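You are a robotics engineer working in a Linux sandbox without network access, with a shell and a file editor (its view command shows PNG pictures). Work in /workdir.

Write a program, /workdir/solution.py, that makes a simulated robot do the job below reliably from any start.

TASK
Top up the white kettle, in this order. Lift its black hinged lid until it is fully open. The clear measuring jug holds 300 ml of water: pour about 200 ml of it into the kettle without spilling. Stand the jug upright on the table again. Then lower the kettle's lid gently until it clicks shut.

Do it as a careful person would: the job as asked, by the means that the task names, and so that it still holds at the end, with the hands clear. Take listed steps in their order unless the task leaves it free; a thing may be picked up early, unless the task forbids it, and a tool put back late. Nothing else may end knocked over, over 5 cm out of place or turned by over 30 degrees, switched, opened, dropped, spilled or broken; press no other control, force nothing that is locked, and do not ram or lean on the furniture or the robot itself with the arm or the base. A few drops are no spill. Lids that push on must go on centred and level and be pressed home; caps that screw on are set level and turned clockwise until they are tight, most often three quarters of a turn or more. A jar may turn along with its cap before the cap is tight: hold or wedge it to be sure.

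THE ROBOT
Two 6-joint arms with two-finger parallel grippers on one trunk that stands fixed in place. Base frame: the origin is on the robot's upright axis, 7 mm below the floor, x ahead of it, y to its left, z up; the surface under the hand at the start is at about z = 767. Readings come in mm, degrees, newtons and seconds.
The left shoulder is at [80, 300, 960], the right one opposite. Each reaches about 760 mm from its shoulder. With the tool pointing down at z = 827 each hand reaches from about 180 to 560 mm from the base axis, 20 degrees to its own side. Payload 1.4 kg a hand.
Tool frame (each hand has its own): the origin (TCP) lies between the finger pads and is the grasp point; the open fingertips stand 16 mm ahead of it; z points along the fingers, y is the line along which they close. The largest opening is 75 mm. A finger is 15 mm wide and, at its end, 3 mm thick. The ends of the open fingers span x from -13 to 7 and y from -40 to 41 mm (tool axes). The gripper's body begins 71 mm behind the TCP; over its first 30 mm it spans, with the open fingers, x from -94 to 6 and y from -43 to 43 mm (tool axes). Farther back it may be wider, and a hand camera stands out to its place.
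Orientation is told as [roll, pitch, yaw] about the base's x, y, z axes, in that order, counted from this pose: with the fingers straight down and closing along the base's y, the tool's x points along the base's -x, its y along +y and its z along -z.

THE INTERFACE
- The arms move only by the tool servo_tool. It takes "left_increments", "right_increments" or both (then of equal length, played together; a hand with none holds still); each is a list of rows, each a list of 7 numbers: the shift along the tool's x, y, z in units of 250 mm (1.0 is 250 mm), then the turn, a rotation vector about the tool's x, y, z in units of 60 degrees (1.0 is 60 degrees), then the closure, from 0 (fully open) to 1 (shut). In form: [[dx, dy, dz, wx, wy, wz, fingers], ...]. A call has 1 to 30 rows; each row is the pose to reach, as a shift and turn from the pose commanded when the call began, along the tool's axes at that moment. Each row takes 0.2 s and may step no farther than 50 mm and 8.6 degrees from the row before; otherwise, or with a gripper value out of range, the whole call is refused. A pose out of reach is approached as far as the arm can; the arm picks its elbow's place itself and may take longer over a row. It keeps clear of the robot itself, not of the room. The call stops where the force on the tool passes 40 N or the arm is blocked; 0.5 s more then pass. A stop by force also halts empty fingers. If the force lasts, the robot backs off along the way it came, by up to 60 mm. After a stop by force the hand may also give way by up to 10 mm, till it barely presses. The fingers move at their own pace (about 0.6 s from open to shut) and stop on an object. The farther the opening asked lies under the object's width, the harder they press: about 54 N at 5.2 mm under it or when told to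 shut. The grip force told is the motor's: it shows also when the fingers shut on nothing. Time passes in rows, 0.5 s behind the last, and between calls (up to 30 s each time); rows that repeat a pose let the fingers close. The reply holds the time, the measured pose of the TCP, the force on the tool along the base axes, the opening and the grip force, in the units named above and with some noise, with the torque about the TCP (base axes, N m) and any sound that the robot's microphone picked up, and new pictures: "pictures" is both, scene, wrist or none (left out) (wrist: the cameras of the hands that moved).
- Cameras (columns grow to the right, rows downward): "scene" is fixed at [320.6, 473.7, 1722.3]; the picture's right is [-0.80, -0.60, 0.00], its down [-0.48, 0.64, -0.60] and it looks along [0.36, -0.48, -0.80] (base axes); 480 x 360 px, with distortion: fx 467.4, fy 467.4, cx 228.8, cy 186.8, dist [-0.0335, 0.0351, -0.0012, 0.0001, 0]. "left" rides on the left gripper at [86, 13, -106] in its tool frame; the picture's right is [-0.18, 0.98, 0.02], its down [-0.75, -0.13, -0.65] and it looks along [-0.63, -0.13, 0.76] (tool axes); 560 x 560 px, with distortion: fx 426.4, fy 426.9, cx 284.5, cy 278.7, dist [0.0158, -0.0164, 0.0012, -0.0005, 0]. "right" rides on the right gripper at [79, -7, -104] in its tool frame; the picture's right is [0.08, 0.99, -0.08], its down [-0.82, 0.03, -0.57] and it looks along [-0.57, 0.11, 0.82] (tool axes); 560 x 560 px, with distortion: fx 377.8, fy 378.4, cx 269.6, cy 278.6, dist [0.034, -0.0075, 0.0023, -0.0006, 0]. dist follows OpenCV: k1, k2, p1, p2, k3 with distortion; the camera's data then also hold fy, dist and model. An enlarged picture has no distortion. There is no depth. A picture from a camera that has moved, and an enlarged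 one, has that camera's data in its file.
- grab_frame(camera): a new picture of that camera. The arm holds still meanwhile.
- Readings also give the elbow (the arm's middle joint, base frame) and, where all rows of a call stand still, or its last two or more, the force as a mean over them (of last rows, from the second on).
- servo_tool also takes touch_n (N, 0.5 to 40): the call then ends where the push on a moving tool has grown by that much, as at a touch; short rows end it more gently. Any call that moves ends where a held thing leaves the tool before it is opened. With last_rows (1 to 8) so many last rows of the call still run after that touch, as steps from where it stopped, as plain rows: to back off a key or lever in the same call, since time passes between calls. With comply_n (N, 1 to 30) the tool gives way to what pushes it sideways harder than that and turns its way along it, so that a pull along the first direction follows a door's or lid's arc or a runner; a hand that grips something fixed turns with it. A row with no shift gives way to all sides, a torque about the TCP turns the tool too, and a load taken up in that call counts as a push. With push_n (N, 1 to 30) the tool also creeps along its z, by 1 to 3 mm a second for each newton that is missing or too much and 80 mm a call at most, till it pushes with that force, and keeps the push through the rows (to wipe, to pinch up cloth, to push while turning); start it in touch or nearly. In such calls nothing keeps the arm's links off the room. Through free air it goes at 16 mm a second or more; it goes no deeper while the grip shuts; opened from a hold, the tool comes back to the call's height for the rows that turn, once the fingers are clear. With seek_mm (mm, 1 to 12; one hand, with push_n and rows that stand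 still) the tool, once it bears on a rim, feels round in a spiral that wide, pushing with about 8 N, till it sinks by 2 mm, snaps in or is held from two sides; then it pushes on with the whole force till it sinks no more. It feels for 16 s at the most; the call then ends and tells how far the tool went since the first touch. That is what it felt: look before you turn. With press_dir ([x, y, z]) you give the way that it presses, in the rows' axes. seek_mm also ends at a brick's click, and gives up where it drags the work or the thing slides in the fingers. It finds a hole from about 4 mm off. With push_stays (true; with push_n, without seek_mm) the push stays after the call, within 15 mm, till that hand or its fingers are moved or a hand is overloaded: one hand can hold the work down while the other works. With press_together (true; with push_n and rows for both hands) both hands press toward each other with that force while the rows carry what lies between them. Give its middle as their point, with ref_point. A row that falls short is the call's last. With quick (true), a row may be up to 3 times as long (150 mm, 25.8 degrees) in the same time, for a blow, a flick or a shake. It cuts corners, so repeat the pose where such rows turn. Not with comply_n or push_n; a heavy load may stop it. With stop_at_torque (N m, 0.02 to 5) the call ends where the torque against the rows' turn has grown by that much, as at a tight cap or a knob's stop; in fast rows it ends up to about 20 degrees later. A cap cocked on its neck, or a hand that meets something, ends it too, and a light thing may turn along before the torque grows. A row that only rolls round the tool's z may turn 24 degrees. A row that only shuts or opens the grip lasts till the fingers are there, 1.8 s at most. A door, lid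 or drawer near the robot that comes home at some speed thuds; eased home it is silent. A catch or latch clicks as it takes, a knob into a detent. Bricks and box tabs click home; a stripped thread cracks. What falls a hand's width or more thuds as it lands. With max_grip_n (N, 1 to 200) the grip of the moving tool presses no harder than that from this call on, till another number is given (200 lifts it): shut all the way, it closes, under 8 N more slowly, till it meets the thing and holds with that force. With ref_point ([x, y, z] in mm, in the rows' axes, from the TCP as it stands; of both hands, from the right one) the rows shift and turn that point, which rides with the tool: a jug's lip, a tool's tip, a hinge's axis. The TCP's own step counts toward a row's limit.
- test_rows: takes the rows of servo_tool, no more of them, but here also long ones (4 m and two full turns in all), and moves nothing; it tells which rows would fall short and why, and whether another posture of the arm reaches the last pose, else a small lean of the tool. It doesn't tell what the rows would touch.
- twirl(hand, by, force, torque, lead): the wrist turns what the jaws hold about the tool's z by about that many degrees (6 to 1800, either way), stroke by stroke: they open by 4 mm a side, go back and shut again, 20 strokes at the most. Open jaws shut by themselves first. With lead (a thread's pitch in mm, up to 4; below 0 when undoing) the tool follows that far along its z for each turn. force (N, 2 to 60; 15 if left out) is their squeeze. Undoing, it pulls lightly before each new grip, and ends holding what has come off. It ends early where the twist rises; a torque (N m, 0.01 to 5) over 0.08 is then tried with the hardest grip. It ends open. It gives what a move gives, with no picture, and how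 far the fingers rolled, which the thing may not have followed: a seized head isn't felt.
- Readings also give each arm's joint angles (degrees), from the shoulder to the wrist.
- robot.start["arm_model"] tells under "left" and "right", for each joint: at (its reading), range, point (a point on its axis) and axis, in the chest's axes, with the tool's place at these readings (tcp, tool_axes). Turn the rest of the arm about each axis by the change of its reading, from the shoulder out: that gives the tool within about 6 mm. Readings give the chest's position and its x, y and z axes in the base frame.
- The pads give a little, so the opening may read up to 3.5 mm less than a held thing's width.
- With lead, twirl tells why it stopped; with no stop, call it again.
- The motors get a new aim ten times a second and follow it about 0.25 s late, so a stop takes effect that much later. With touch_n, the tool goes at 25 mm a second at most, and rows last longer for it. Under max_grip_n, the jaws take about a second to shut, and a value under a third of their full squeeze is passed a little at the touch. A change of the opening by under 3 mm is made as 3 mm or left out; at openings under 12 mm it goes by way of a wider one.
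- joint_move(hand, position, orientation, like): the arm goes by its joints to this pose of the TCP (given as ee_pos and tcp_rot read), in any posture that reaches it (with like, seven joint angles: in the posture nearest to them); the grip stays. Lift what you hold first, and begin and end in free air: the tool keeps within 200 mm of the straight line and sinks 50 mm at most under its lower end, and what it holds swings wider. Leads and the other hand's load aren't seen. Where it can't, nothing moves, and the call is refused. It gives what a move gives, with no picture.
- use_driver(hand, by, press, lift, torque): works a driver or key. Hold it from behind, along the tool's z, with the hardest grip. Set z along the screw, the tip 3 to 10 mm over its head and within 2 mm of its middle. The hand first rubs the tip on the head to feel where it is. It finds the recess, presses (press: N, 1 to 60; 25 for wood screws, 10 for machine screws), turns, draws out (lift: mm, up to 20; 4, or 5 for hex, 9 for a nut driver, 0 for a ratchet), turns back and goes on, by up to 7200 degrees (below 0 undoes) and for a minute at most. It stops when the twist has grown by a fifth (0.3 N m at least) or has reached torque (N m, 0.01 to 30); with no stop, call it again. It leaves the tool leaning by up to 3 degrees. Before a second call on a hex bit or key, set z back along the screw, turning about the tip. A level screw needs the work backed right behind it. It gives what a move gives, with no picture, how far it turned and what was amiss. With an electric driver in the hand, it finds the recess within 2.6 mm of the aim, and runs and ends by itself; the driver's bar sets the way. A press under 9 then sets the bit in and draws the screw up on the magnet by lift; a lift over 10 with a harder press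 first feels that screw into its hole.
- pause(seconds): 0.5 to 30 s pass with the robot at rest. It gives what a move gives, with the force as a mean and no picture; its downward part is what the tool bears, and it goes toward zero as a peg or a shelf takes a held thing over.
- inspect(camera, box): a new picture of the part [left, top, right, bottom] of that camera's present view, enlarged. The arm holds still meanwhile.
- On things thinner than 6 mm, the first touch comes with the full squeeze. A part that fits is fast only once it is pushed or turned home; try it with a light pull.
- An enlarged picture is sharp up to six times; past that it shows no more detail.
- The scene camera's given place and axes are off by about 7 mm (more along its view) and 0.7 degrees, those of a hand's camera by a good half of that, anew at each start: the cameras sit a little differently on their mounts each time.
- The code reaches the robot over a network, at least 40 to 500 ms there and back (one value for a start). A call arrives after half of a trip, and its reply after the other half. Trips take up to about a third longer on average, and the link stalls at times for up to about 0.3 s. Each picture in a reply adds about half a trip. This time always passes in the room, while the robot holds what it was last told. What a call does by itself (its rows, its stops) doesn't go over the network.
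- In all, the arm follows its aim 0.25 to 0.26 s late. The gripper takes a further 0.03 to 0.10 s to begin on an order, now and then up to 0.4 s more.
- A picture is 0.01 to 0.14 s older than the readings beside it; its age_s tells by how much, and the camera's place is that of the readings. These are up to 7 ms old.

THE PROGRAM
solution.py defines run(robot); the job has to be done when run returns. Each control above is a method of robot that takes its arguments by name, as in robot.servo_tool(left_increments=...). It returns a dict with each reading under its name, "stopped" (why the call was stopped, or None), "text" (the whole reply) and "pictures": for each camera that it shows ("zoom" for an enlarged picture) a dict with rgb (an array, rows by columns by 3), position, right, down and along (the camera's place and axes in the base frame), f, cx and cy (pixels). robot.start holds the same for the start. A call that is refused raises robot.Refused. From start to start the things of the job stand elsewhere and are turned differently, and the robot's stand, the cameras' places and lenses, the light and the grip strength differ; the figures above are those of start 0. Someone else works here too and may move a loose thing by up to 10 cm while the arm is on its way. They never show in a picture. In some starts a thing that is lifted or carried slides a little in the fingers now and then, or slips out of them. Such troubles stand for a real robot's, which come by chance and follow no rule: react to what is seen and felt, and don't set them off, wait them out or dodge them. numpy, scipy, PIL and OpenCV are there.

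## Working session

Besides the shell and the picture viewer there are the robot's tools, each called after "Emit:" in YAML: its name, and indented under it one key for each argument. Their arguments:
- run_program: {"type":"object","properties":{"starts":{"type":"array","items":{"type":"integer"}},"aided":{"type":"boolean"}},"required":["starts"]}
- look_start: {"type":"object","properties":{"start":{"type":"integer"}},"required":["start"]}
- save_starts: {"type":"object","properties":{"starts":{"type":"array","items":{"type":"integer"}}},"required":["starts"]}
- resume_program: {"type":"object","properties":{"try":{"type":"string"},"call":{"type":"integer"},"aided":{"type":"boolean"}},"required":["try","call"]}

Start 0 reads:
time_s: 0.0
left_ee_pos: [396.2, 300.4, 886.1]
left_tcp_rot: [0.4, 0.1, -0.5]
left_ft_force: [0.2, 0.2, 0.0]
left_torque: [-0.02, -0.04, -0.01]
left_finger_gap: 75.1
left_finger_force: 0.1
left_joint angles: [0.2, 26.6, 0.0, 93.1, 60.4, 90.4, -0.3]
left_elbow: [198.1, 300.0, 1196.0]
right_ee_pos: [398.2, -303.1, 884.4]
right_tcp_rot: [-0.3, -0.3, 0.1]
right_ft_force: [0.8, -0.4, 1.0]
right_torque: [-0.02, 0.01, -0.02]
right_finger_gap: 75.1
right_finger_force: 0.0
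right_joint angles: [-0.3, 26.7, 0.0, 93.3, 59.6, 90.3, -0.4]
right_elbow: [199.0, -301.1, 1195.8]
chest position: [-0.2, -0.2, 960.2]
chest axes: [[1.0, 0.0, 0.0], [0.0, 1.0, 0.0], [0.0, 0.0, 1.0]]
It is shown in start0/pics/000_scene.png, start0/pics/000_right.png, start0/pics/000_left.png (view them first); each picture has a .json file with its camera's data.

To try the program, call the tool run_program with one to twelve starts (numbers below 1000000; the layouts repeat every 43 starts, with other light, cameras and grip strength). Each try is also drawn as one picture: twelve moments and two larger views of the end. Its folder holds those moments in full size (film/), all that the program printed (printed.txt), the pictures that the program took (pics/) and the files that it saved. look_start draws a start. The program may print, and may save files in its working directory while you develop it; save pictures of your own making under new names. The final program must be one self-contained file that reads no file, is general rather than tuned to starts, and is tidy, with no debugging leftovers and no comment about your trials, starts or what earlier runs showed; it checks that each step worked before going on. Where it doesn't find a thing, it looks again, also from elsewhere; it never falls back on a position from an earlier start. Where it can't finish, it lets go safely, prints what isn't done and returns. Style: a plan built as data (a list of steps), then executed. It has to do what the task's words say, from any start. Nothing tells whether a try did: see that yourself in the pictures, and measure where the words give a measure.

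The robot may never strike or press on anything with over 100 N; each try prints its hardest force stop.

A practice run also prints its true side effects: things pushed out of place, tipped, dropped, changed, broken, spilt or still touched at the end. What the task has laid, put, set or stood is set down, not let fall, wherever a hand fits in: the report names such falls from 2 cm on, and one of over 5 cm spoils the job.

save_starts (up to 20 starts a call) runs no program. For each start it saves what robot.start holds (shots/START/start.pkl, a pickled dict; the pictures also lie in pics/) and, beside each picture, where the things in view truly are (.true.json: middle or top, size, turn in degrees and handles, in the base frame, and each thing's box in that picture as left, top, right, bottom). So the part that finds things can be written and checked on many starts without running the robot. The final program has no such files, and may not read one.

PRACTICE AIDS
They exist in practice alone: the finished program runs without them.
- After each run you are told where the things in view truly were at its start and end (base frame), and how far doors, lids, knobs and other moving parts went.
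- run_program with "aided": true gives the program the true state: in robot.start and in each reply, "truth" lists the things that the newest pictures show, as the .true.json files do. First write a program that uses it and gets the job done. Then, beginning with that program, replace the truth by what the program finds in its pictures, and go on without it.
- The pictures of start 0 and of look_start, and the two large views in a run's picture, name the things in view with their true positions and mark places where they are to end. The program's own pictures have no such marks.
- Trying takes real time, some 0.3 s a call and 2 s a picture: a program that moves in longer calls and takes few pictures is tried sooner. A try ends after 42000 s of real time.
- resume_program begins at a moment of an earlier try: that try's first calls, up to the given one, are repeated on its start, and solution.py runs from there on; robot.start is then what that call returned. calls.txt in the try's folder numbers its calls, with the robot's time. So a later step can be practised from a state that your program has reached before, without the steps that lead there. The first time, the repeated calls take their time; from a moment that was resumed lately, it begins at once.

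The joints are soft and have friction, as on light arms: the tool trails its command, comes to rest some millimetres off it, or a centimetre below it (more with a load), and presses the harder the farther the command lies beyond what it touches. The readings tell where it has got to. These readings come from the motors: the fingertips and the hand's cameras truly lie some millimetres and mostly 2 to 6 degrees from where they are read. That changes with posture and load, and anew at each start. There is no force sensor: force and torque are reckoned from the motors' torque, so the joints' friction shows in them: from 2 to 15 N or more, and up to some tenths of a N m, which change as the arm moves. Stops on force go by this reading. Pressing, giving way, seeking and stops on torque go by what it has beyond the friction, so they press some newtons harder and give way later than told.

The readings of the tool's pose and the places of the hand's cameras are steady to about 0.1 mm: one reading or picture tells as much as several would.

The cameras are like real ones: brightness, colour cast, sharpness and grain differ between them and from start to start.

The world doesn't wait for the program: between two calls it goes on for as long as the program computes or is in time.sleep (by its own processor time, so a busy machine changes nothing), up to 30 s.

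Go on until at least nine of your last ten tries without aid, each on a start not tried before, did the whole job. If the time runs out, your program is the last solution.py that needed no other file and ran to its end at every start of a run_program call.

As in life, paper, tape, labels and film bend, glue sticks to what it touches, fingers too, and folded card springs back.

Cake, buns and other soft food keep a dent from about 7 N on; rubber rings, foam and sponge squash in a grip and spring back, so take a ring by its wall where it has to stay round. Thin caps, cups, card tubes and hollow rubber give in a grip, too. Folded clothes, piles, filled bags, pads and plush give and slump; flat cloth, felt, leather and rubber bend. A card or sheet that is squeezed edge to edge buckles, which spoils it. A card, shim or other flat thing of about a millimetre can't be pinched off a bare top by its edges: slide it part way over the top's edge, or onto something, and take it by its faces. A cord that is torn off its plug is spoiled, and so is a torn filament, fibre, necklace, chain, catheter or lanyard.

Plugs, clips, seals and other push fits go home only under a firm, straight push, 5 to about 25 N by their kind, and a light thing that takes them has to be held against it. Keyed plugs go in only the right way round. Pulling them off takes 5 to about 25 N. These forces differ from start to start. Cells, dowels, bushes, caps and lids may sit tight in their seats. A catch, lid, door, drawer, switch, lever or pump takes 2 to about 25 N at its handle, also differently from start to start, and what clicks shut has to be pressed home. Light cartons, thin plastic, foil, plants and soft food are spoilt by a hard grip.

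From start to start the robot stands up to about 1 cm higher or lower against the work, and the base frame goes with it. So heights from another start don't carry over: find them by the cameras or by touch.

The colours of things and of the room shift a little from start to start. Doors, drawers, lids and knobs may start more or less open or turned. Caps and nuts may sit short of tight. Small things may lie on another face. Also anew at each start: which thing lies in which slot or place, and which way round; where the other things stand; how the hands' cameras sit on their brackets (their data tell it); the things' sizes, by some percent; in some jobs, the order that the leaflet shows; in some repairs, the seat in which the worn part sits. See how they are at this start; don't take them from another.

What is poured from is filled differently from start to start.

```bash
cd /workdir; ls -laR . | head -50; cat start0/pics/*.json; nproc; python3 -V
```

```text
.:
total 16
drwxr-xr-x  4 agent agent 4096 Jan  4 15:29 .
drwxr-xr-x 22 root  root  4096 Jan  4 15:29 ..
drwxr-xr-x  2 agent agent 4096 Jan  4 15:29 pics
drwxr-xr-x  3 agent agent 4096 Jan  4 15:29 start0

./pics:
total 8
drwxr-xr-x 2 agent agent 4096 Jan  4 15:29 .
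drwxr-xr-x 4 agent agent 4096 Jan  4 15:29 ..

./start0:
total 12
drwxr-xr-x 3 agent agent 4096 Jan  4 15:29 .
drwxr-xr-x 4 agent agent 4096 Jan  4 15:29 ..
drwxr-xr-x 2 agent agent 4096 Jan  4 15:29 pics

./start0/pics:
total 948
drwxr-xr-x 2 agent agent   4096 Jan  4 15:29 .
drwxr-xr-x 3 agent agent   4096 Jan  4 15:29 ..
-rw-r--r-- 1 agent agent    276 Jan  1  1970 000_left.json
-rw-r--r-- 1 agent agent 297954 Jan  1  1970 000_left.png
-rw-r--r-- 1 agent agent    274 Jan  1  1970 000_right.json
-rw-r--r-- 1 agent agent 428168 Jan  1  1970 000_right.png
-rw-r--r-- 1 agent agent    274 Jan  1  1970 000_scene.json
-rw-r--r-- 1 agent agent 219307 Jan  1  1970 000_scene.png
{"position": [310.8, 313.8, 992.5], "right": [0.1931, 0.9812, -0.0089], "down": [0.7532, -0.1423, 0.6422], "along": [0.6287, -0.1307, -0.7666], "f": 426.4, "cx": 284.5, "cy": 278.7, "fy": 426.9, "dist": [0.0158, -0.0164, 0.0012, -0.0005, 0], "model": "radial", "age_s": 0.022}{"position": [319.3, -308.9, 989.1], "right": [-0.0864, 0.9937, 0.0721], "down": [0.8161, 0.0291, 0.5773], "along": [0.5715, 0.1087, -0.8134], "f": 377.8, "cx": 269.6, "cy": 278.6, "fy": 378.4, "dist": [0.034, -0.0075, 0.0023, -0.0006, 0], "model": "radial", "age_s": 0.039}{"position": [320.6, 473.7, 1722.3], "right": [-0.7994, -0.6008, 0.0], "down": [-0.482, 0.6413, -0.597], "along": [0.3587, -0.4772, -0.8023], "f": 467.4, "cx": 228.8, "cy": 186.8, "fy": 467.4, "dist": [-0.0335, 0.0351, -0.0012, 0.0001, 0], "model": "radial", "age_s": 0.048}2
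Python 3.13.15
```

View /workdir/start0/pics/000_scene.png

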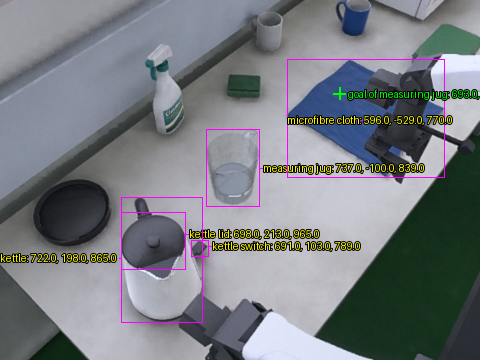

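View /workdir/start0/pics/000_right.png

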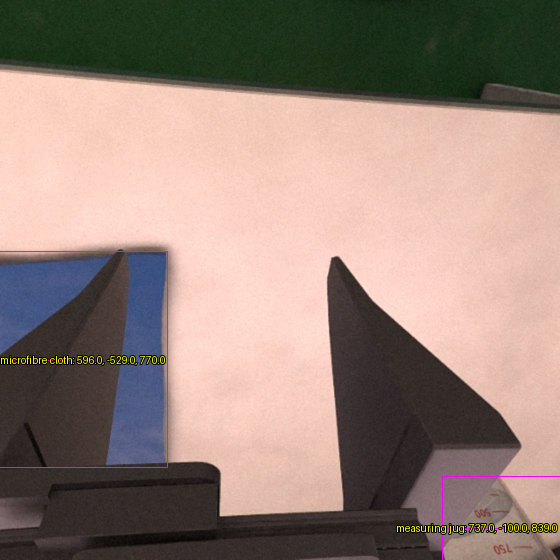

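View /workdir/start0/pics/000_left.png

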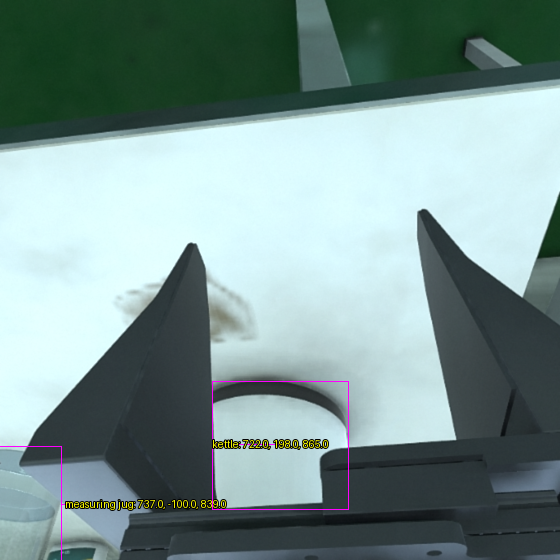

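Emit:
save_starts:
  starts: [0,1,2,3,4,5,6,7,8,9,10,11,12,13,14,15,16,17,18,19]

```text
shots/0: start.pkl, pics/000_scene.true.json, pics/000_right.true.json, pics/000_left.true.json
shots/1: start.pkl, pics/000_scene.true.json, pics/000_right.true.json, pics/000_left.true.json
shots/2: start.pkl, pics/000_scene.true.json, pics/000_right.true.json, pics/000_left.true.json
shots/3: start.pkl, pics/000_scene.true.json, pics/000_right.true.json, pics/000_left.true.json
shots/4: start.pkl, pics/000_scene.true.json, pics/000_right.true.json, pics/000_left.true.json
shots/5: start.pkl, pics/000_scene.true.json, pics/000_right.true.json, pics/000_left.true.json
shots/6: start.pkl, pics/000_scene.true.json, pics/000_right.true.json, pics/000_left.true.json
shots/7: start.pkl, pics/000_scene.true.json, pics/000_right.true.json, pics/000_left.true.json
shots/8: start.pkl, pics/000_scene.true.json, pics/000_right.true.json, pics/000_left.true.json
shots/9: start.pkl, pics/000_scene.true.json, pics/000_right.true.json, pics/000_left.true.json
shots/10: start.pkl, pics/000_scene.true.json, pics/000_right.true.json, pics/000_left.true.json
shots/11: start.pkl, pics/000_scene.true.json, pics/000_right.true.json, pics/000_left.true.json
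shots/12: start.pkl, pics/000_scene.true.json, pics/000_right.true.json, pics/000_left.true.json
shots/13: start.pkl, pics/000_scene.true.json, pics/000_right.true.json, pics/000_left.true.json
shots/14: start.pkl, pics/000_scene.true.json, pics/000_right.true.json, pics/000_left.true.json
shots/15: start.pkl, pics/000_scene.true.json, pics/000_right.true.json, pics/000_left.true.json
shots/16: start.pkl, pics/000_scene.true.json, pics/000_right.true.json, pics/000_left.true.json
shots/17: start.pkl, pics/000_scene.true.json, pics/000_right.true.json, pics/000_left.true.json
shots/18: start.pkl, pics/000_scene.true.json, pics/000_right.true.json, pics/000_left.true.json
shots/19: start.pkl, pics/000_scene.true.json, pics/000_right.true.json, pics/000_left.true.json
```

```bash
cd /workdir; ls -R shots/0; cat shots/0/pics/*scene*.true.json; python3 -c "
import pickle
d=pickle.load(open('shots/0/start.pkl','rb'))
for k,v in d.items():
    if k=='pictures':
        for c,p in v.items(): print(c,{a:(b if a!='rgb' else b.shape) for a,b in p.items()})
    else: print(k,':',v)
"; pip list 2>/dev/null
```

```text
shots/0:
pics
start.pkl

shots/0/pics:
000_left.json
000_left.png
000_left.true.json
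000_right.json
000_right.png
000_right.true.json
000_scene.json
000_scene.png
000_scene.true.json
{"time_s": 0.0, "things": [{"name": "kettle lid", "centre": [698.0, 213.0, 965.0], "handles": [[684.0, 222.0, 989.0]], "moves": "turns", "axis": [0.53, 0.85, 0.0], "pivot": [747.0, 182.0, 965.0], "now": -0.0, "shut_open": [0.0, 82.0], "box": [121, 212, 185, 269]}, {"name": "measuring jug", "centre": [737.0, -100.0, 839.0], "size": [173.0, 120.0, 145.0], "yaw": -86.0, "tilt": 0, "foot_top_z": [767.0, 912.0], "handles": [[743.0, -180.0, 846.0]], "box": [206, 129, 259, 206]}, {"name": "kettle", "centre": [722.0, 198.0, 865.0], "size": [219.0, 156.0, 196.0], "yaw": -32.0, "tilt": 0, "foot_top_z": [767.0, 962.0], "handles": [[801.0, 148.0, 880.0]], "box": [121, 197, 202, 322]}, {"name": "tea table top", "top": [693.0, -575.0, 767.0], "size": [670.0, 1940.0], "yaw": -4.0}, {"name": "microfibre cloth", "centre": [596.0, -529.0, 770.0], "corners": [[766.0, -380.0, 770.0], [444.0, -347.0, 770.0], [418.0, -670.0, 772.0], [739.0, -703.0, 770.0]], "top_z": 773.0, "own_corners": [[444.0, -347.0, 770.0], [418.0, -670.0, 772.0], [739.0, -703.0, 770.0], [766.0, -380.0, 770.0]], "lies_open": 1.0, "box": [287, 59, 444, 177]}, {"name": "kettle switch", "centre": [691.0, 103.0, 789.0], "handles": [[690.0, 98.0, 793.0]], "moves": "turns", "axis": [1.0, -0.04, 0.0], "pivot": [692.0, 142.0, 789.0], "now": -0.0, "shut_open": [0.0, 14.0], "box": [191, 240, 208, 256]}]}stopped : None
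text : time_s: 0.0
left_ee_pos: [396.2, 300.4, 886.1]
left_tcp_rot: [0.4, 0.1, -0.5]
left_ft_force: [0.2, 0.2, 0.0]
left_torque: [-0.02, -0.04, -0.01]
left_finger_gap: 75.1
left_finger_force: 0.1
left_joint angles: [0.2, 26.6, 0.0, 93.1, 60.4, 90.4, -0.3]
left_elbow: [198.1, 300.0, 1196.0]
right_ee_pos: [398.2, -303.1, 884.4]
right_tcp_rot: [-0.3, -0.3, 0.1]
right_ft_force: [0.8, -0.4, 1.0]
right_torque: [-0.02, 0.01, -0.02]
right_finger_gap: 75.1
right_finger_force: 0.0
right_joint angles: [-0.3, 26.7, 0.0, 93.3, 59.6, 90.3, -0.4]
right_elbow: [199.0, -301.1, 1195.8]
chest position: [-0.2, -0.2, 960.2]
chest axes: [[1.0, 0.0, 0.0], [0.0, 1.0, 0.0], [0.0, 0.0, 1.0]]
time_s : 0.0
left_ee_pos : [396.2, 300.4, 886.1]
left_tcp_rot : [0.4, 0.1, -0.5]
left_ft_force : [0.2, 0.2, 0.0]
left_torque : [-0.02, -0.04, -0.01]
left_finger_gap : 75.1
left_finger_force : 0.1
left_joint angles : [0.2, 26.6, 0.0, 93.1, 60.4, 90.4, -0.3]
left_elbow : [198.1, 300.0, 1196.0]
right_ee_pos : [398.2, -303.1, 884.4]
right_tcp_rot : [-0.3, -0.3, 0.1]
right_ft_force : [0.8, -0.4, 1.0]
right_torque : [-0.02, 0.01, -0.02]
right_finger_gap : 75.1
right_finger_force : 0.0
right_joint angles : [-0.3, 26.7, 0.0, 93.3, 59.6, 90.3, -0.4]
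right_elbow : [199.0, -301.1, 1195.8]
chest position : [-0.2, -0.2, 960.2]
chest axes : [[1.0, 0.0, 0.0], [0.0, 1.0, 0.0], [0.0, 0.0, 1.0]]
scene {'position': array([ 320.6,  473.7, 1722.3]), 'right': array([-0.7994, -0.6008,  0.    ]), 'down': array([-0.482 ,  0.6413, -0.597 ]), 'along': array([ 0.3587, -0.4772, -0.8023]), 'f': 467.4, 'cx': 228.8, 'cy': 186.8, 'fy': 467.4, 'dist': array([-0.0335,  0.0351, -0.0012,  0.0001,  0.    ]), 'model': 'radial', 'age_s': 0.048, 'rgb': (360, 480, 3)}
right {'position': array([ 319.3, -308.9,  989.1]), 'right': array([-0.0864,  0.9937,  0.0721]), 'down': array([0.8161, 0.0291, 0.5773]), 'along': array([ 0.5715,  0.1087, -0.8134]), 'f': 377.8, 'cx': 269.6, 'cy': 278.6, 'fy': 378.4, 'dist': array([ 0.034 , -0.0075,  0.0023, -0.0006,  0.    ]), 'model': 'radial', 'age_s': 0.039, 'rgb': (560, 560, 3)}
left {'position': array([310.8, 313.8, 992.5]), 'right': array([ 0.1931,  0.9812, -0.0089]), 'down': array([ 0.7532, -0.1423,  0.6422]), 'along': array([ 0.6287, -0.1307, -0.7666]), 'f': 426.4, 'cx': 284.5, 'cy': 278.7, 'fy': 426.9, 'dist': array([ 0.0158, -0.0164,  0.0012, -0.0005,  0.    ]), 'model': 'radial', 'age_s': 0.022, 'rgb': (560, 560, 3)}
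arm_model : {'left': {'at': [0.18, 26.63, 0.0, 93.14, 60.35, 90.41, -0.32], 'range': [[-148.0, 173.0], [-88.0, 118.0], [0.0, 0.0], [2.0, 175.0], [-88.0, 88.0], [2.0, 178.0], [-118.0, 118.0]], 'point': [[60.0, 300.0, -40.9], [80.0, 299.9, 0.0], [80.0, 299.9, 0.0], [198.3, 299.5, 236.0], [440.8, 298.8, 166.4], [480.1, 298.7, 92.3], [440.6, 299.0, 57.1]], 'axis': [[0.0, 0.0, -1.0], [0.0032, 1.0, 0.0], [0.0, 0.0, 0.0], [0.0032, 1.0, 0.0], [0.0032, 1.0, 0.0], [1.0, -0.0032, -0.0021], [0.0021, -0.0072, 1.0]], 'slides': [False, False, False, False, False, False, False], 'tcp': [396.3, 300.4, -73.8], 'tool_axes': [[-1.0, 0.0088, 0.0022], [0.0088, 0.9999, 0.0072], [-0.0021, 0.0072, -1.0]]}, 'right': {'at': [-0.28, 26.74, 0.0, 93.31, 59.64, 90.33, -0.36], 'range': [[-148.0, 173.0], [-88.0, 118.0], [0.0, 0.0], [2.0, 175.0], [-88.0, 88.0], [2.0, 178.0], [-118.0, 118.0]], 'point': [[60.0, -300.0, -40.9], [80.0, -300.1, 0.0], [80.0, -300.1, 0.0], [198.8, -300.7, 235.8], [440.9, -301.8, 165.0], [480.8, -302.1, 91.2], [441.5, -302.1, 55.7]], 'axis': [[0.0, 0.0, 1.0], [0.0049, 1.0, 0.0], [0.0, 0.0, 0.0], [0.0049, 1.0, 0.0], [0.0049, 1.0, 0.0], [-1.0, 0.0049, -0.0053], [0.0053, -0.0058, -1.0]], 'slides': [False, False, False, False, False, False, False], 'tcp': [398.2, -302.9, -75.5], 'tool_axes': [[-1.0, -0.0013, -0.0053], [-0.0013, 1.0, -0.0058], [0.0053, -0.0058, -1.0]]}}
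```

Emit:
save_starts:
  starts: [20,21,22,23,24,25,26,27,28,29,30,31,32,33,34,35,36,37,38,39]

```text
shots/20: start.pkl, pics/000_scene.true.json, pics/000_right.true.json, pics/000_left.true.json
shots/21: start.pkl, pics/000_scene.true.json, pics/000_right.true.json, pics/000_left.true.json
shots/22: start.pkl, pics/000_scene.true.json, pics/000_right.true.json, pics/000_left.true.json
shots/23: start.pkl, pics/000_scene.true.json, pics/000_right.true.json, pics/000_left.true.json
shots/24: start.pkl, pics/000_scene.true.json, pics/000_right.true.json, pics/000_left.true.json
shots/25: start.pkl, pics/000_scene.true.json, pics/000_right.true.json, pics/000_left.true.json
shots/26: start.pkl, pics/000_scene.true.json, pics/000_right.true.json, pics/000_left.true.json
shots/27: start.pkl, pics/000_scene.true.json, pics/000_right.true.json, pics/000_left.true.json
shots/28: start.pkl, pics/000_scene.true.json, pics/000_right.true.json, pics/000_left.true.json
shots/29: start.pkl, pics/000_scene.true.json, pics/000_right.true.json, pics/000_left.true.json
shots/30: start.pkl, pics/000_scene.true.json, pics/000_right.true.json, pics/000_left.true.json
shots/31: start.pkl, pics/000_scene.true.json, pics/000_right.true.json, pics/000_left.true.json
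shots/32: start.pkl, pics/000_scene.true.json, pics/000_right.true.json, pics/000_left.true.json
shots/33: start.pkl, pics/000_scene.true.json, pics/000_right.true.json, pics/000_left.true.json
shots/34: start.pkl, pics/000_scene.true.json, pics/000_right.true.json, pics/000_left.true.json
shots/35: start.pkl, pics/000_scene.true.json, pics/000_right.true.json, pics/000_left.true.json
shots/36: start.pkl, pics/000_scene.true.json, pics/000_right.true.json, pics/000_left.true.json
shots/37: start.pkl, pics/000_scene.true.json, pics/000_right.true.json, pics/000_left.true.json
shots/38: start.pkl, pics/000_scene.true.json, pics/000_right.true.json, pics/000_left.true.json
shots/39: start.pkl, pics/000_scene.true.json, pics/000_right.true.json, pics/000_left.true.json
```

Emit:
save_starts:
  starts: [40,41,42,43,44,45,46,47,48,49,50,51,52,53,54,55,56,57,58,59]

```text
shots/40: start.pkl, pics/000_scene.true.json, pics/000_right.true.json, pics/000_left.true.json
shots/41: start.pkl, pics/000_scene.true.json, pics/000_right.true.json, pics/000_left.true.json
shots/42: start.pkl, pics/000_scene.true.json, pics/000_right.true.json, pics/000_left.true.json
shots/43: start.pkl, pics/000_scene.true.json, pics/000_right.true.json, pics/000_left.true.json
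shots/44: start.pkl, pics/000_scene.true.json, pics/000_right.true.json, pics/000_left.true.json
shots/45: start.pkl, pics/000_scene.true.json, pics/000_right.true.json, pics/000_left.true.json
shots/46: start.pkl, pics/000_scene.true.json, pics/000_right.true.json, pics/000_left.true.json
shots/47: start.pkl, pics/000_scene.true.json, pics/000_right.true.json, pics/000_left.true.json
shots/48: start.pkl, pics/000_scene.true.json, pics/000_right.true.json, pics/000_left.true.json
shots/49: start.pkl, pics/000_scene.true.json, pics/000_right.true.json, pics/000_left.true.json
shots/50: start.pkl, pics/000_scene.true.json, pics/000_right.true.json, pics/000_left.true.json
shots/51: start.pkl, pics/000_scene.true.json, pics/000_right.true.json, pics/000_left.true.json
shots/52: start.pkl, pics/000_scene.true.json, pics/000_right.true.json, pics/000_left.true.json
shots/53: start.pkl, pics/000_scene.true.json, pics/000_right.true.json, pics/000_left.true.json
shots/54: start.pkl, pics/000_scene.true.json, pics/000_right.true.json, pics/000_left.true.json
shots/55: start.pkl, pics/000_scene.true.json, pics/000_right.true.json, pics/000_left.true.json
shots/56: start.pkl, pics/000_scene.true.json, pics/000_right.true.json, pics/000_left.true.json
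shots/57: start.pkl, pics/000_scene.true.json, pics/000_right.true.json, pics/000_left.true.json
shots/58: start.pkl, pics/000_scene.true.json, pics/000_right.true.json, pics/000_left.true.json
shots/59: start.pkl, pics/000_scene.true.json, pics/000_right.true.json, pics/000_left.true.json
```

```bash
cd /workdir; mkdir -p dev; cat > dev/tab.py <<'E'
import json,pickle,numpy as np,sys
from PIL import Image
for s in range(60):
    t={x['name']:x for x in json.load(open(f'shots/{s}/pics/000_scene.true.json'))['things']}
    d=pickle.load(open(f'shots/{s}/start.pkl','rb'))
    k=t.get('kettle');j=t.get('measuring jug');l=t.get('kettle lid')
    print(s,'K',k and (k['centre'],k['size'],k['yaw'],k['foot_top_z']),'L',l and (l['handles'],l['now'],l['shut_open']),'J',j and (j['centre'],j['size'],j['yaw'],j['handles']), d['pictures']['scene']['position'], round(d['pictures']['scene']['f']))
for b in range(3):
    im=Image.new('RGB',(480*4,360*5))
    for i in range(20):
        im.paste(Image.fromarray(pickle.load(open(f'shots/{b*20+i}/start.pkl','rb'))['pictures']['scene']['rgb']),(480*(i%4),360*(i//4)))
    im.save(f'dev/m{b}.png')
E
python3 dev/tab.py | sed 's/\.0//g'; python3 -c "import cv2,scipy,numpy;print(cv2.__version__,scipy.__version__,numpy.__version__)"; python3 -c "import torch"; python3 -c "import matplotlib"; which gcc g++
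```

```text
0 K ([722, 198, 865], [219, 156, 196], -32, [767, 962]) L ([[684, 222, 989]], -0, [0, 82]) J ([737, -100, 839], [173, 120, 145], -86, [[743, -180, 846]]) [ 320.6  473.7 1722.3] 467
1 K ([431, 214, 853], [219, 156, 196], -129, [755, 950]) L ([[459, 248, 977]], -0, [0, 82]) J ([598, -104, 827], [173, 120, 145], -127, [[550, -168, 834]]) [ 579.7  539.1 1725.8] 444
2 K ([599, 15, 865], [219, 156, 196], -23, [767, 963]) L ([[559, 33, 989]], -0, [0, 82]) J ([515, -191, 839], [173, 120, 145], 174, [[435, -183, 847]]) [ 305.5  444.8 1718.6] 472
3 K ([610, 76, 859], [219, 156, 196], -57, [761, 957]) L ([[586, 113, 983]], -0, [0, 82]) J ([463, -69, 834], [173, 120, 145], -173, [[384, -79, 841]]) [ 199.7 -393.4 1717. ] 476
4 K ([484, 216, 859], [219, 156, 196], -82, [761, 956]) L ([[478, 260, 983]], -0, [0, 82]) J ([528, -30, 833], [173, 120, 145], 149, [[459, 11, 840]]) [ 948.1 -484.6 1440.8] 472
5 K ([490, 279, 851], [219, 156, 196], -105, [753, 949]) L ([[501, 322, 976]], -0, [0, 82]) J ([535, -26, 826], [173, 120, 145], 167, [[457, -8, 833]]) [  27.6  976.4 2285.7] 472
6 K ([567, 176, 866], [219, 156, 196], 139, [768, 964]) L ([[600, 147, 990]], -0, [0, 82]) J ([566, -72, 840], [173, 120, 145], 85, [[573, 8, 848]]) [ 261.2 -443.6 1721. ] 309
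7 K ([593, 299, 848], [219, 156, 196], -177, [751, 946]) L ([[638, 301, 973]], -0, [0, 82]) J ([766, -74, 823], [173, 120, 145], 33, [[833, -30, 830]]) [ 666.5 -809.9 1924.4] 467
8 K ([513, 120, 858], [219, 156, 196], 97, [760, 956]) L ([[518, 76, 982]], -0, [0, 82]) J ([597, -263, 833], [173, 120, 145], 63, [[634, -192, 840]]) [ 881.8  446.1 1597.4] 437
9 K ([571, 189, 860], [219, 156, 196], 130, [762, 958]) L ([[599, 155, 984]], -0, [0, 82]) J ([722, -94, 834], [173, 120, 145], -99, [[710, -173, 842]]) [ 165.2  324.1 1737. ] 467
10 K ([454, 42, 855], [219, 156, 196], 95, [757, 953]) L ([[458, -2, 979]], -0, [0, 82]) J ([537, -266, 829], [173, 120, 145], 59, [[578, -197, 837]]) [  796.6 -1312.3  1871.7] 472
11 K ([454, -96, 862], [219, 156, 196], 35, [764, 960]) L ([[418, -121, 987]], -0, [0, 82]) J ([281, -465, 837], [173, 120, 145], 50, [[333, -404, 844]]) [-348.5 -492.7 1560.3] 400
12 K ([537, 84, 858], [219, 156, 196], -51, [760, 956]) L ([[509, 119, 983]], -0, [0, 82]) J ([444, -88, 833], [173, 120, 145], -50, [[496, -150, 840]]) [ 157.  -386.  1708.5] 470
13 K ([580, 224, 848], [219, 156, 196], -80, [750, 946]) L ([[572, 267, 973]], -0, [0, 82]) J ([733, -65, 823], [173, 120, 145], 117, [[696, 7, 830]]) [ 639.9 -651.1 1558.3] 431
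14 K ([439, 160, 861], [219, 156, 196], -104, [763, 959]) L ([[450, 203, 985]], -0, [0, 82]) J ([537, -107, 835], [173, 120, 145], -5, [[617, -114, 843]]) [ 547.6  529.7 1647.5] 430
15 K ([593, 126, 863], [219, 156, 196], 120, [765, 960]) L ([[615, 88, 987]], -0, [0, 82]) J ([573, -225, 837], [173, 120, 145], -12, [[651, -243, 844]]) [ 249.3  598.5 1539.8] 385
16 K ([556, 118, 860], [219, 156, 196], 142, [762, 958]) L ([[591, 91, 985]], -0, [0, 82]) J ([372, -88, 835], [173, 120, 145], 31, [[441, -47, 842]]) [ 923.9  270.6 1592.6] 418
17 K ([542, 251, 851], [219, 156, 196], 101, [753, 949]) L ([[550, 207, 975]], -0, [0, 82]) J ([567, -193, 825], [173, 120, 145], 155, [[494, -159, 833]]) [ 706.5  660.4 1550.2] 407
18 K ([514, 142, 862], [219, 156, 196], 111, [764, 960]) L ([[530, 101, 986]], -0, [0, 82]) J ([547, -170, 837], [173, 120, 145], -164, [[470, -192, 844]]) [ 713.   502.3 1627. ] 428
19 K ([474, 114, 856], [219, 156, 196], 15, [758, 954]) L ([[431, 102, 981]], -0, [0, 82]) J ([586, -176, 831], [173, 120, 145], 88, [[588, -96, 838]]) [ 920.1 -404.  1518.7] 391
20 K ([476, 167, 850], [219, 156, 196], 96, [752, 948]) L ([[481, 123, 974]], -0, [0, 82]) J ([557, -86, 824], [173, 120, 145], 95, [[550, -6, 832]]) [ 693.8  487.6 1633. ] 420
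21 K ([454, 139, 861], [219, 156, 196], -78, [763, 959]) L ([[445, 182, 986]], -0, [0, 82]) J ([724, 14, 836], [173, 120, 145], 61, [[763, 84, 843]]) [ 907.4 -571.7 1480.9] 473
22 K ([529, 130, 858], [219, 156, 196], 56, [760, 956]) L ([[504, 93, 982]], -0, [0, 82]) J ([537, -182, 832], [173, 120, 145], 38, [[600, -132, 840]]) [ 514.5  544.  1653.1] 451
23 K ([599, -59, 850], [219, 156, 196], 62, [752, 948]) L ([[578, -98, 974]], -0, [0, 82]) J ([330, -286, 824], [173, 120, 145], 157, [[256, -254, 832]]) [-271.5 -472.6 1456.5] 463
24 K ([592, 94, 852], [219, 156, 196], 160, [755, 950]) L ([[633, 78, 977]], -0, [0, 82]) J ([607, -145, 827], [173, 120, 145], 124, [[562, -78, 834]]) [1021.1  -96.7 1674.1] 414
25 K ([478, 53, 859], [219, 156, 196], 17, [761, 957]) L ([[435, 40, 983]], -0, [0, 82]) J ([616, -165, 833], [173, 120, 145], 94, [[610, -85, 841]]) [ 366.8  516.8 1656.2] 472
26 K ([530, 166, 854], [219, 156, 196], -107, [756, 952]) L ([[542, 208, 978]], -0, [0, 82]) J ([538, -176, 829], [173, 120, 145], 179, [[458, -174, 836]]) [ 596.9  593.4 1573.8] 450
27 K ([570, 66, 865], [219, 156, 196], -3, [767, 963]) L ([[526, 68, 989]], -0, [0, 82]) J ([568, -162, 839], [173, 120, 145], 124, [[523, -96, 847]]) [ 443.4  463.2 1722. ] 477
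28 K ([467, 247, 859], [219, 156, 196], -133, [761, 957]) L ([[497, 280, 983]], -0, [0, 82]) J ([577, -20, 833], [173, 120, 145], 93, [[572, 60, 841]]) [ 748.2 -469.8 1646. ] 446
29 K ([457, 185, 850], [219, 156, 196], -38, [752, 948]) L ([[422, 212, 975]], -0, [0, 82]) J ([636, -74, 825], [173, 120, 145], -6, [[716, -83, 832]]) [ 171.1 -494.9 1604.8] 331
30 K ([527, 167, 848], [219, 156, 196], 88, [750, 946]) L ([[525, 123, 973]], -0, [0, 82]) J ([544, -230, 823], [173, 120, 145], 141, [[482, -179, 830]]) [1012.3  598.2 1860.5] 458
31 K ([593, 167, 867], [219, 156, 196], 7, [769, 965]) L ([[549, 162, 991]], -0, [0, 82]) J ([603, -32, 841], [173, 120, 145], -168, [[524, -49, 849]]) [ 104.1  311.  1710. ] 458
32 K ([586, 78, 863], [219, 156, 196], -24, [765, 961]) L ([[545, 96, 987]], -0, [0, 82]) J ([544, -213, 838], [173, 120, 145], 6, [[624, -204, 845]]) [1062.8   48.4 1622.1] 407
33 K ([508, 199, 862], [219, 156, 196], 1, [764, 960]) L ([[464, 199, 986]], -0, [0, 82]) J ([499, -169, 837], [173, 120, 145], -128, [[449, -232, 844]]) [ 761.1  786.8 1841.2] 458
34 K ([598, 271, 863], [219, 156, 196], -174, [765, 961]) L ([[642, 276, 987]], -0, [0, 82]) J ([504, 20, 838], [173, 120, 145], -46, [[560, -38, 845]]) [1006.7  349.4 1669.7] 401
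35 K ([634, -287, 867], [219, 156, 196], -149, [769, 965]) L ([[672, -264, 992]], -0, [0, 82]) J ([486, -598, 842], [173, 120, 145], 158, [[412, -568, 849]]) [ 145.1 -937.7 1665.3] 425
36 K ([511, 42, 867], [219, 156, 196], 89, [769, 965]) L ([[511, -2, 991]], -0, [0, 82]) J ([486, -257, 842], [173, 120, 145], 163, [[409, -234, 849]]) [ 284.6  491.4 1684.2] 407
37 K ([527, 255, 859], [219, 156, 196], 115, [761, 957]) L ([[546, 215, 983]], -0, [0, 82]) J ([633, -135, 834], [173, 120, 145], 165, [[555, -113, 841]]) [ 984.8   -2.9 1751.5] 386
38 K ([493, 231, 863], [219, 156, 196], -18, [765, 961]) L ([[451, 245, 987]], -0, [0, 82]) J ([743, -111, 838], [173, 120, 145], 102, [[726, -33, 845]]) [ 520.7 -700.5 1484.1] 391
39 K ([693, 264, 851], [219, 156, 196], -3, [753, 949]) L ([[649, 267, 976]], -0, [0, 82]) J ([617, -173, 826], [173, 120, 145], -30, [[686, -214, 833]]) [ 136.1  547.1 2035.8] 463
40 K ([525, 77, 859], [219, 156, 196], -16, [761, 957]) L ([[482, 90, 984]], -0, [0, 82]) J ([313, -117, 834], [173, 120, 145], 73, [[336, -40, 841]]) [ 757.2 -399.9 1668. ] 467
41 K ([556, 185, 851], [219, 156, 196], -178, [753, 949]) L ([[600, 187, 975]], -0, [0, 82]) J ([616, -148, 825], [173, 120, 145], 48, [[669, -88, 833]]) [ 987.4   50.9 1690.6] 417
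42 K ([519, 248, 865], [219, 156, 196], 65, [767, 963]) L ([[500, 208, 989]], -0, [0, 82]) J ([534, -11, 839], [173, 120, 145], -161, [[458, -37, 847]]) [ 961.3 -799.5 1736.3] 463
43 K ([722, 198, 865], [219, 156, 196], -32, [767, 962]) L ([[684, 222, 989]], -0, [0, 82]) J ([737, -100, 839], [173, 120, 145], -86, [[743, -180, 846]]) [ 456.6  591.5 1670.6] 463
44 K ([431, 214, 853], [219, 156, 196], -129, [755, 950]) L ([[459, 248, 977]], -0, [0, 82]) J ([598, -104, 827], [173, 120, 145], -127, [[550, -168, 834]]) [ 558.7  737.3 2024.1] 467
45 K ([599, 15, 865], [219, 156, 196], -23, [767, 963]) L ([[559, 33, 989]], -0, [0, 82]) J ([515, -191, 839], [173, 120, 145], 174, [[435, -183, 847]]) [ 230.2  837.3 1822.5] 463
46 K ([610, 76, 859], [219, 156, 196], -57, [761, 957]) L ([[586, 113, 983]], -0, [0, 82]) J ([463, -69, 834], [173, 120, 145], -173, [[384, -79, 841]]) [1040.7 -121.1 1579.6] 416
47 K ([484, 216, 859], [219, 156, 196], -82, [761, 956]) L ([[478, 260, 983]], -0, [0, 82]) J ([528, -30, 833], [173, 120, 145], 149, [[459, 11, 840]]) [1061.4 -124.9 1558.3] 463
48 K ([490, 279, 851], [219, 156, 196], -105, [753, 949]) L ([[501, 322, 976]], -0, [0, 82]) J ([535, -26, 826], [173, 120, 145], 167, [[457, -8, 833]]) [-7000e-01  7.9330e+02  1.8792e+03] 472
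49 K ([567, 176, 866], [219, 156, 196], 139, [768, 964]) L ([[600, 147, 990]], -0, [0, 82]) J ([566, -72, 840], [173, 120, 145], 85, [[573, 8, 848]]) [ 973.4 -120.2 1749.2] 458
50 K ([593, 299, 848], [219, 156, 196], -177, [751, 946]) L ([[638, 301, 973]], -0, [0, 82]) J ([766, -74, 823], [173, 120, 145], 33, [[833, -30, 830]]) [ 288.7 -530.2 1633.5] 310
51 K ([513, 120, 858], [219, 156, 196], 97, [760, 956]) L ([[518, 76, 982]], -0, [0, 82]) J ([597, -263, 833], [173, 120, 145], 63, [[634, -192, 840]]) [ 977.3 -539.6 1468.6] 363
52 K ([571, 189, 860], [219, 156, 196], 130, [762, 958]) L ([[599, 155, 984]], -0, [0, 82]) J ([722, -94, 834], [173, 120, 145], -99, [[710, -173, 842]]) [ 158.  -573.8 2013.1] 462
53 K ([454, 42, 855], [219, 156, 196], 95, [757, 953]) L ([[458, -2, 979]], -0, [0, 82]) J ([537, -266, 829], [173, 120, 145], 59, [[578, -197, 837]]) [ 907.1  -19.4 1711.1] 412
54 K ([454, -96, 862], [219, 156, 196], 35, [764, 960]) L ([[418, -121, 987]], -0, [0, 82]) J ([281, -465, 837], [173, 120, 145], 50, [[333, -404, 844]]) [ 965.8 -395.8 1675.8] 467
55 K ([537, 84, 858], [219, 156, 196], -51, [760, 956]) L ([[509, 119, 983]], -0, [0, 82]) J ([444, -88, 833], [173, 120, 145], -50, [[496, -150, 840]]) [ 714.6  512.9 1605.5] 467
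56 K ([580, 224, 848], [219, 156, 196], -80, [750, 946]) L ([[572, 267, 973]], -0, [0, 82]) J ([733, -65, 823], [173, 120, 145], 117, [[696, 7, 830]]) [ 562.2  823.9 1955.8] 477
57 K ([439, 160, 861], [219, 156, 196], -104, [763, 959]) L ([[450, 203, 985]], -0, [0, 82]) J ([537, -107, 835], [173, 120, 145], -5, [[617, -114, 843]]) [ 603.7  535.6 1629.6] 409
58 K ([593, 126, 863], [219, 156, 196], 120, [765, 960]) L ([[615, 88, 987]], -0, [0, 82]) J ([573, -225, 837], [173, 120, 145], -12, [[651, -243, 844]]) [ 986.7 -146.8 1716.8] 407
59 K ([556, 118, 860], [219, 156, 196], 142, [762, 958]) L ([[591, 91, 985]], -0, [0, 82]) J ([372, -88, 835], [173, 120, 145], 31, [[441, -47, 842]]) [ 798.3 -496.4 1530.2] 458
4.12.0 1.16.1 2.3.5Traceback (most recent call last):
  File "<string>", line 1, in <module>
    import torch
ModuleNotFoundError: No module named 'torch'
Traceback (most recent call last):
  File "<string>", line 1, in <module>
    import matplotlib
ModuleNotFoundError: No module named 'matplotlib'
which: no gcc in (/usr/local/sbin:/usr/local/bin:/usr/sbin:/usr/bin:/sbin:/bin)
which: no g++ in (/usr/local/sbin:/usr/local/bin:/usr/sbin:/usr/bin:/sbin:/bin)
```

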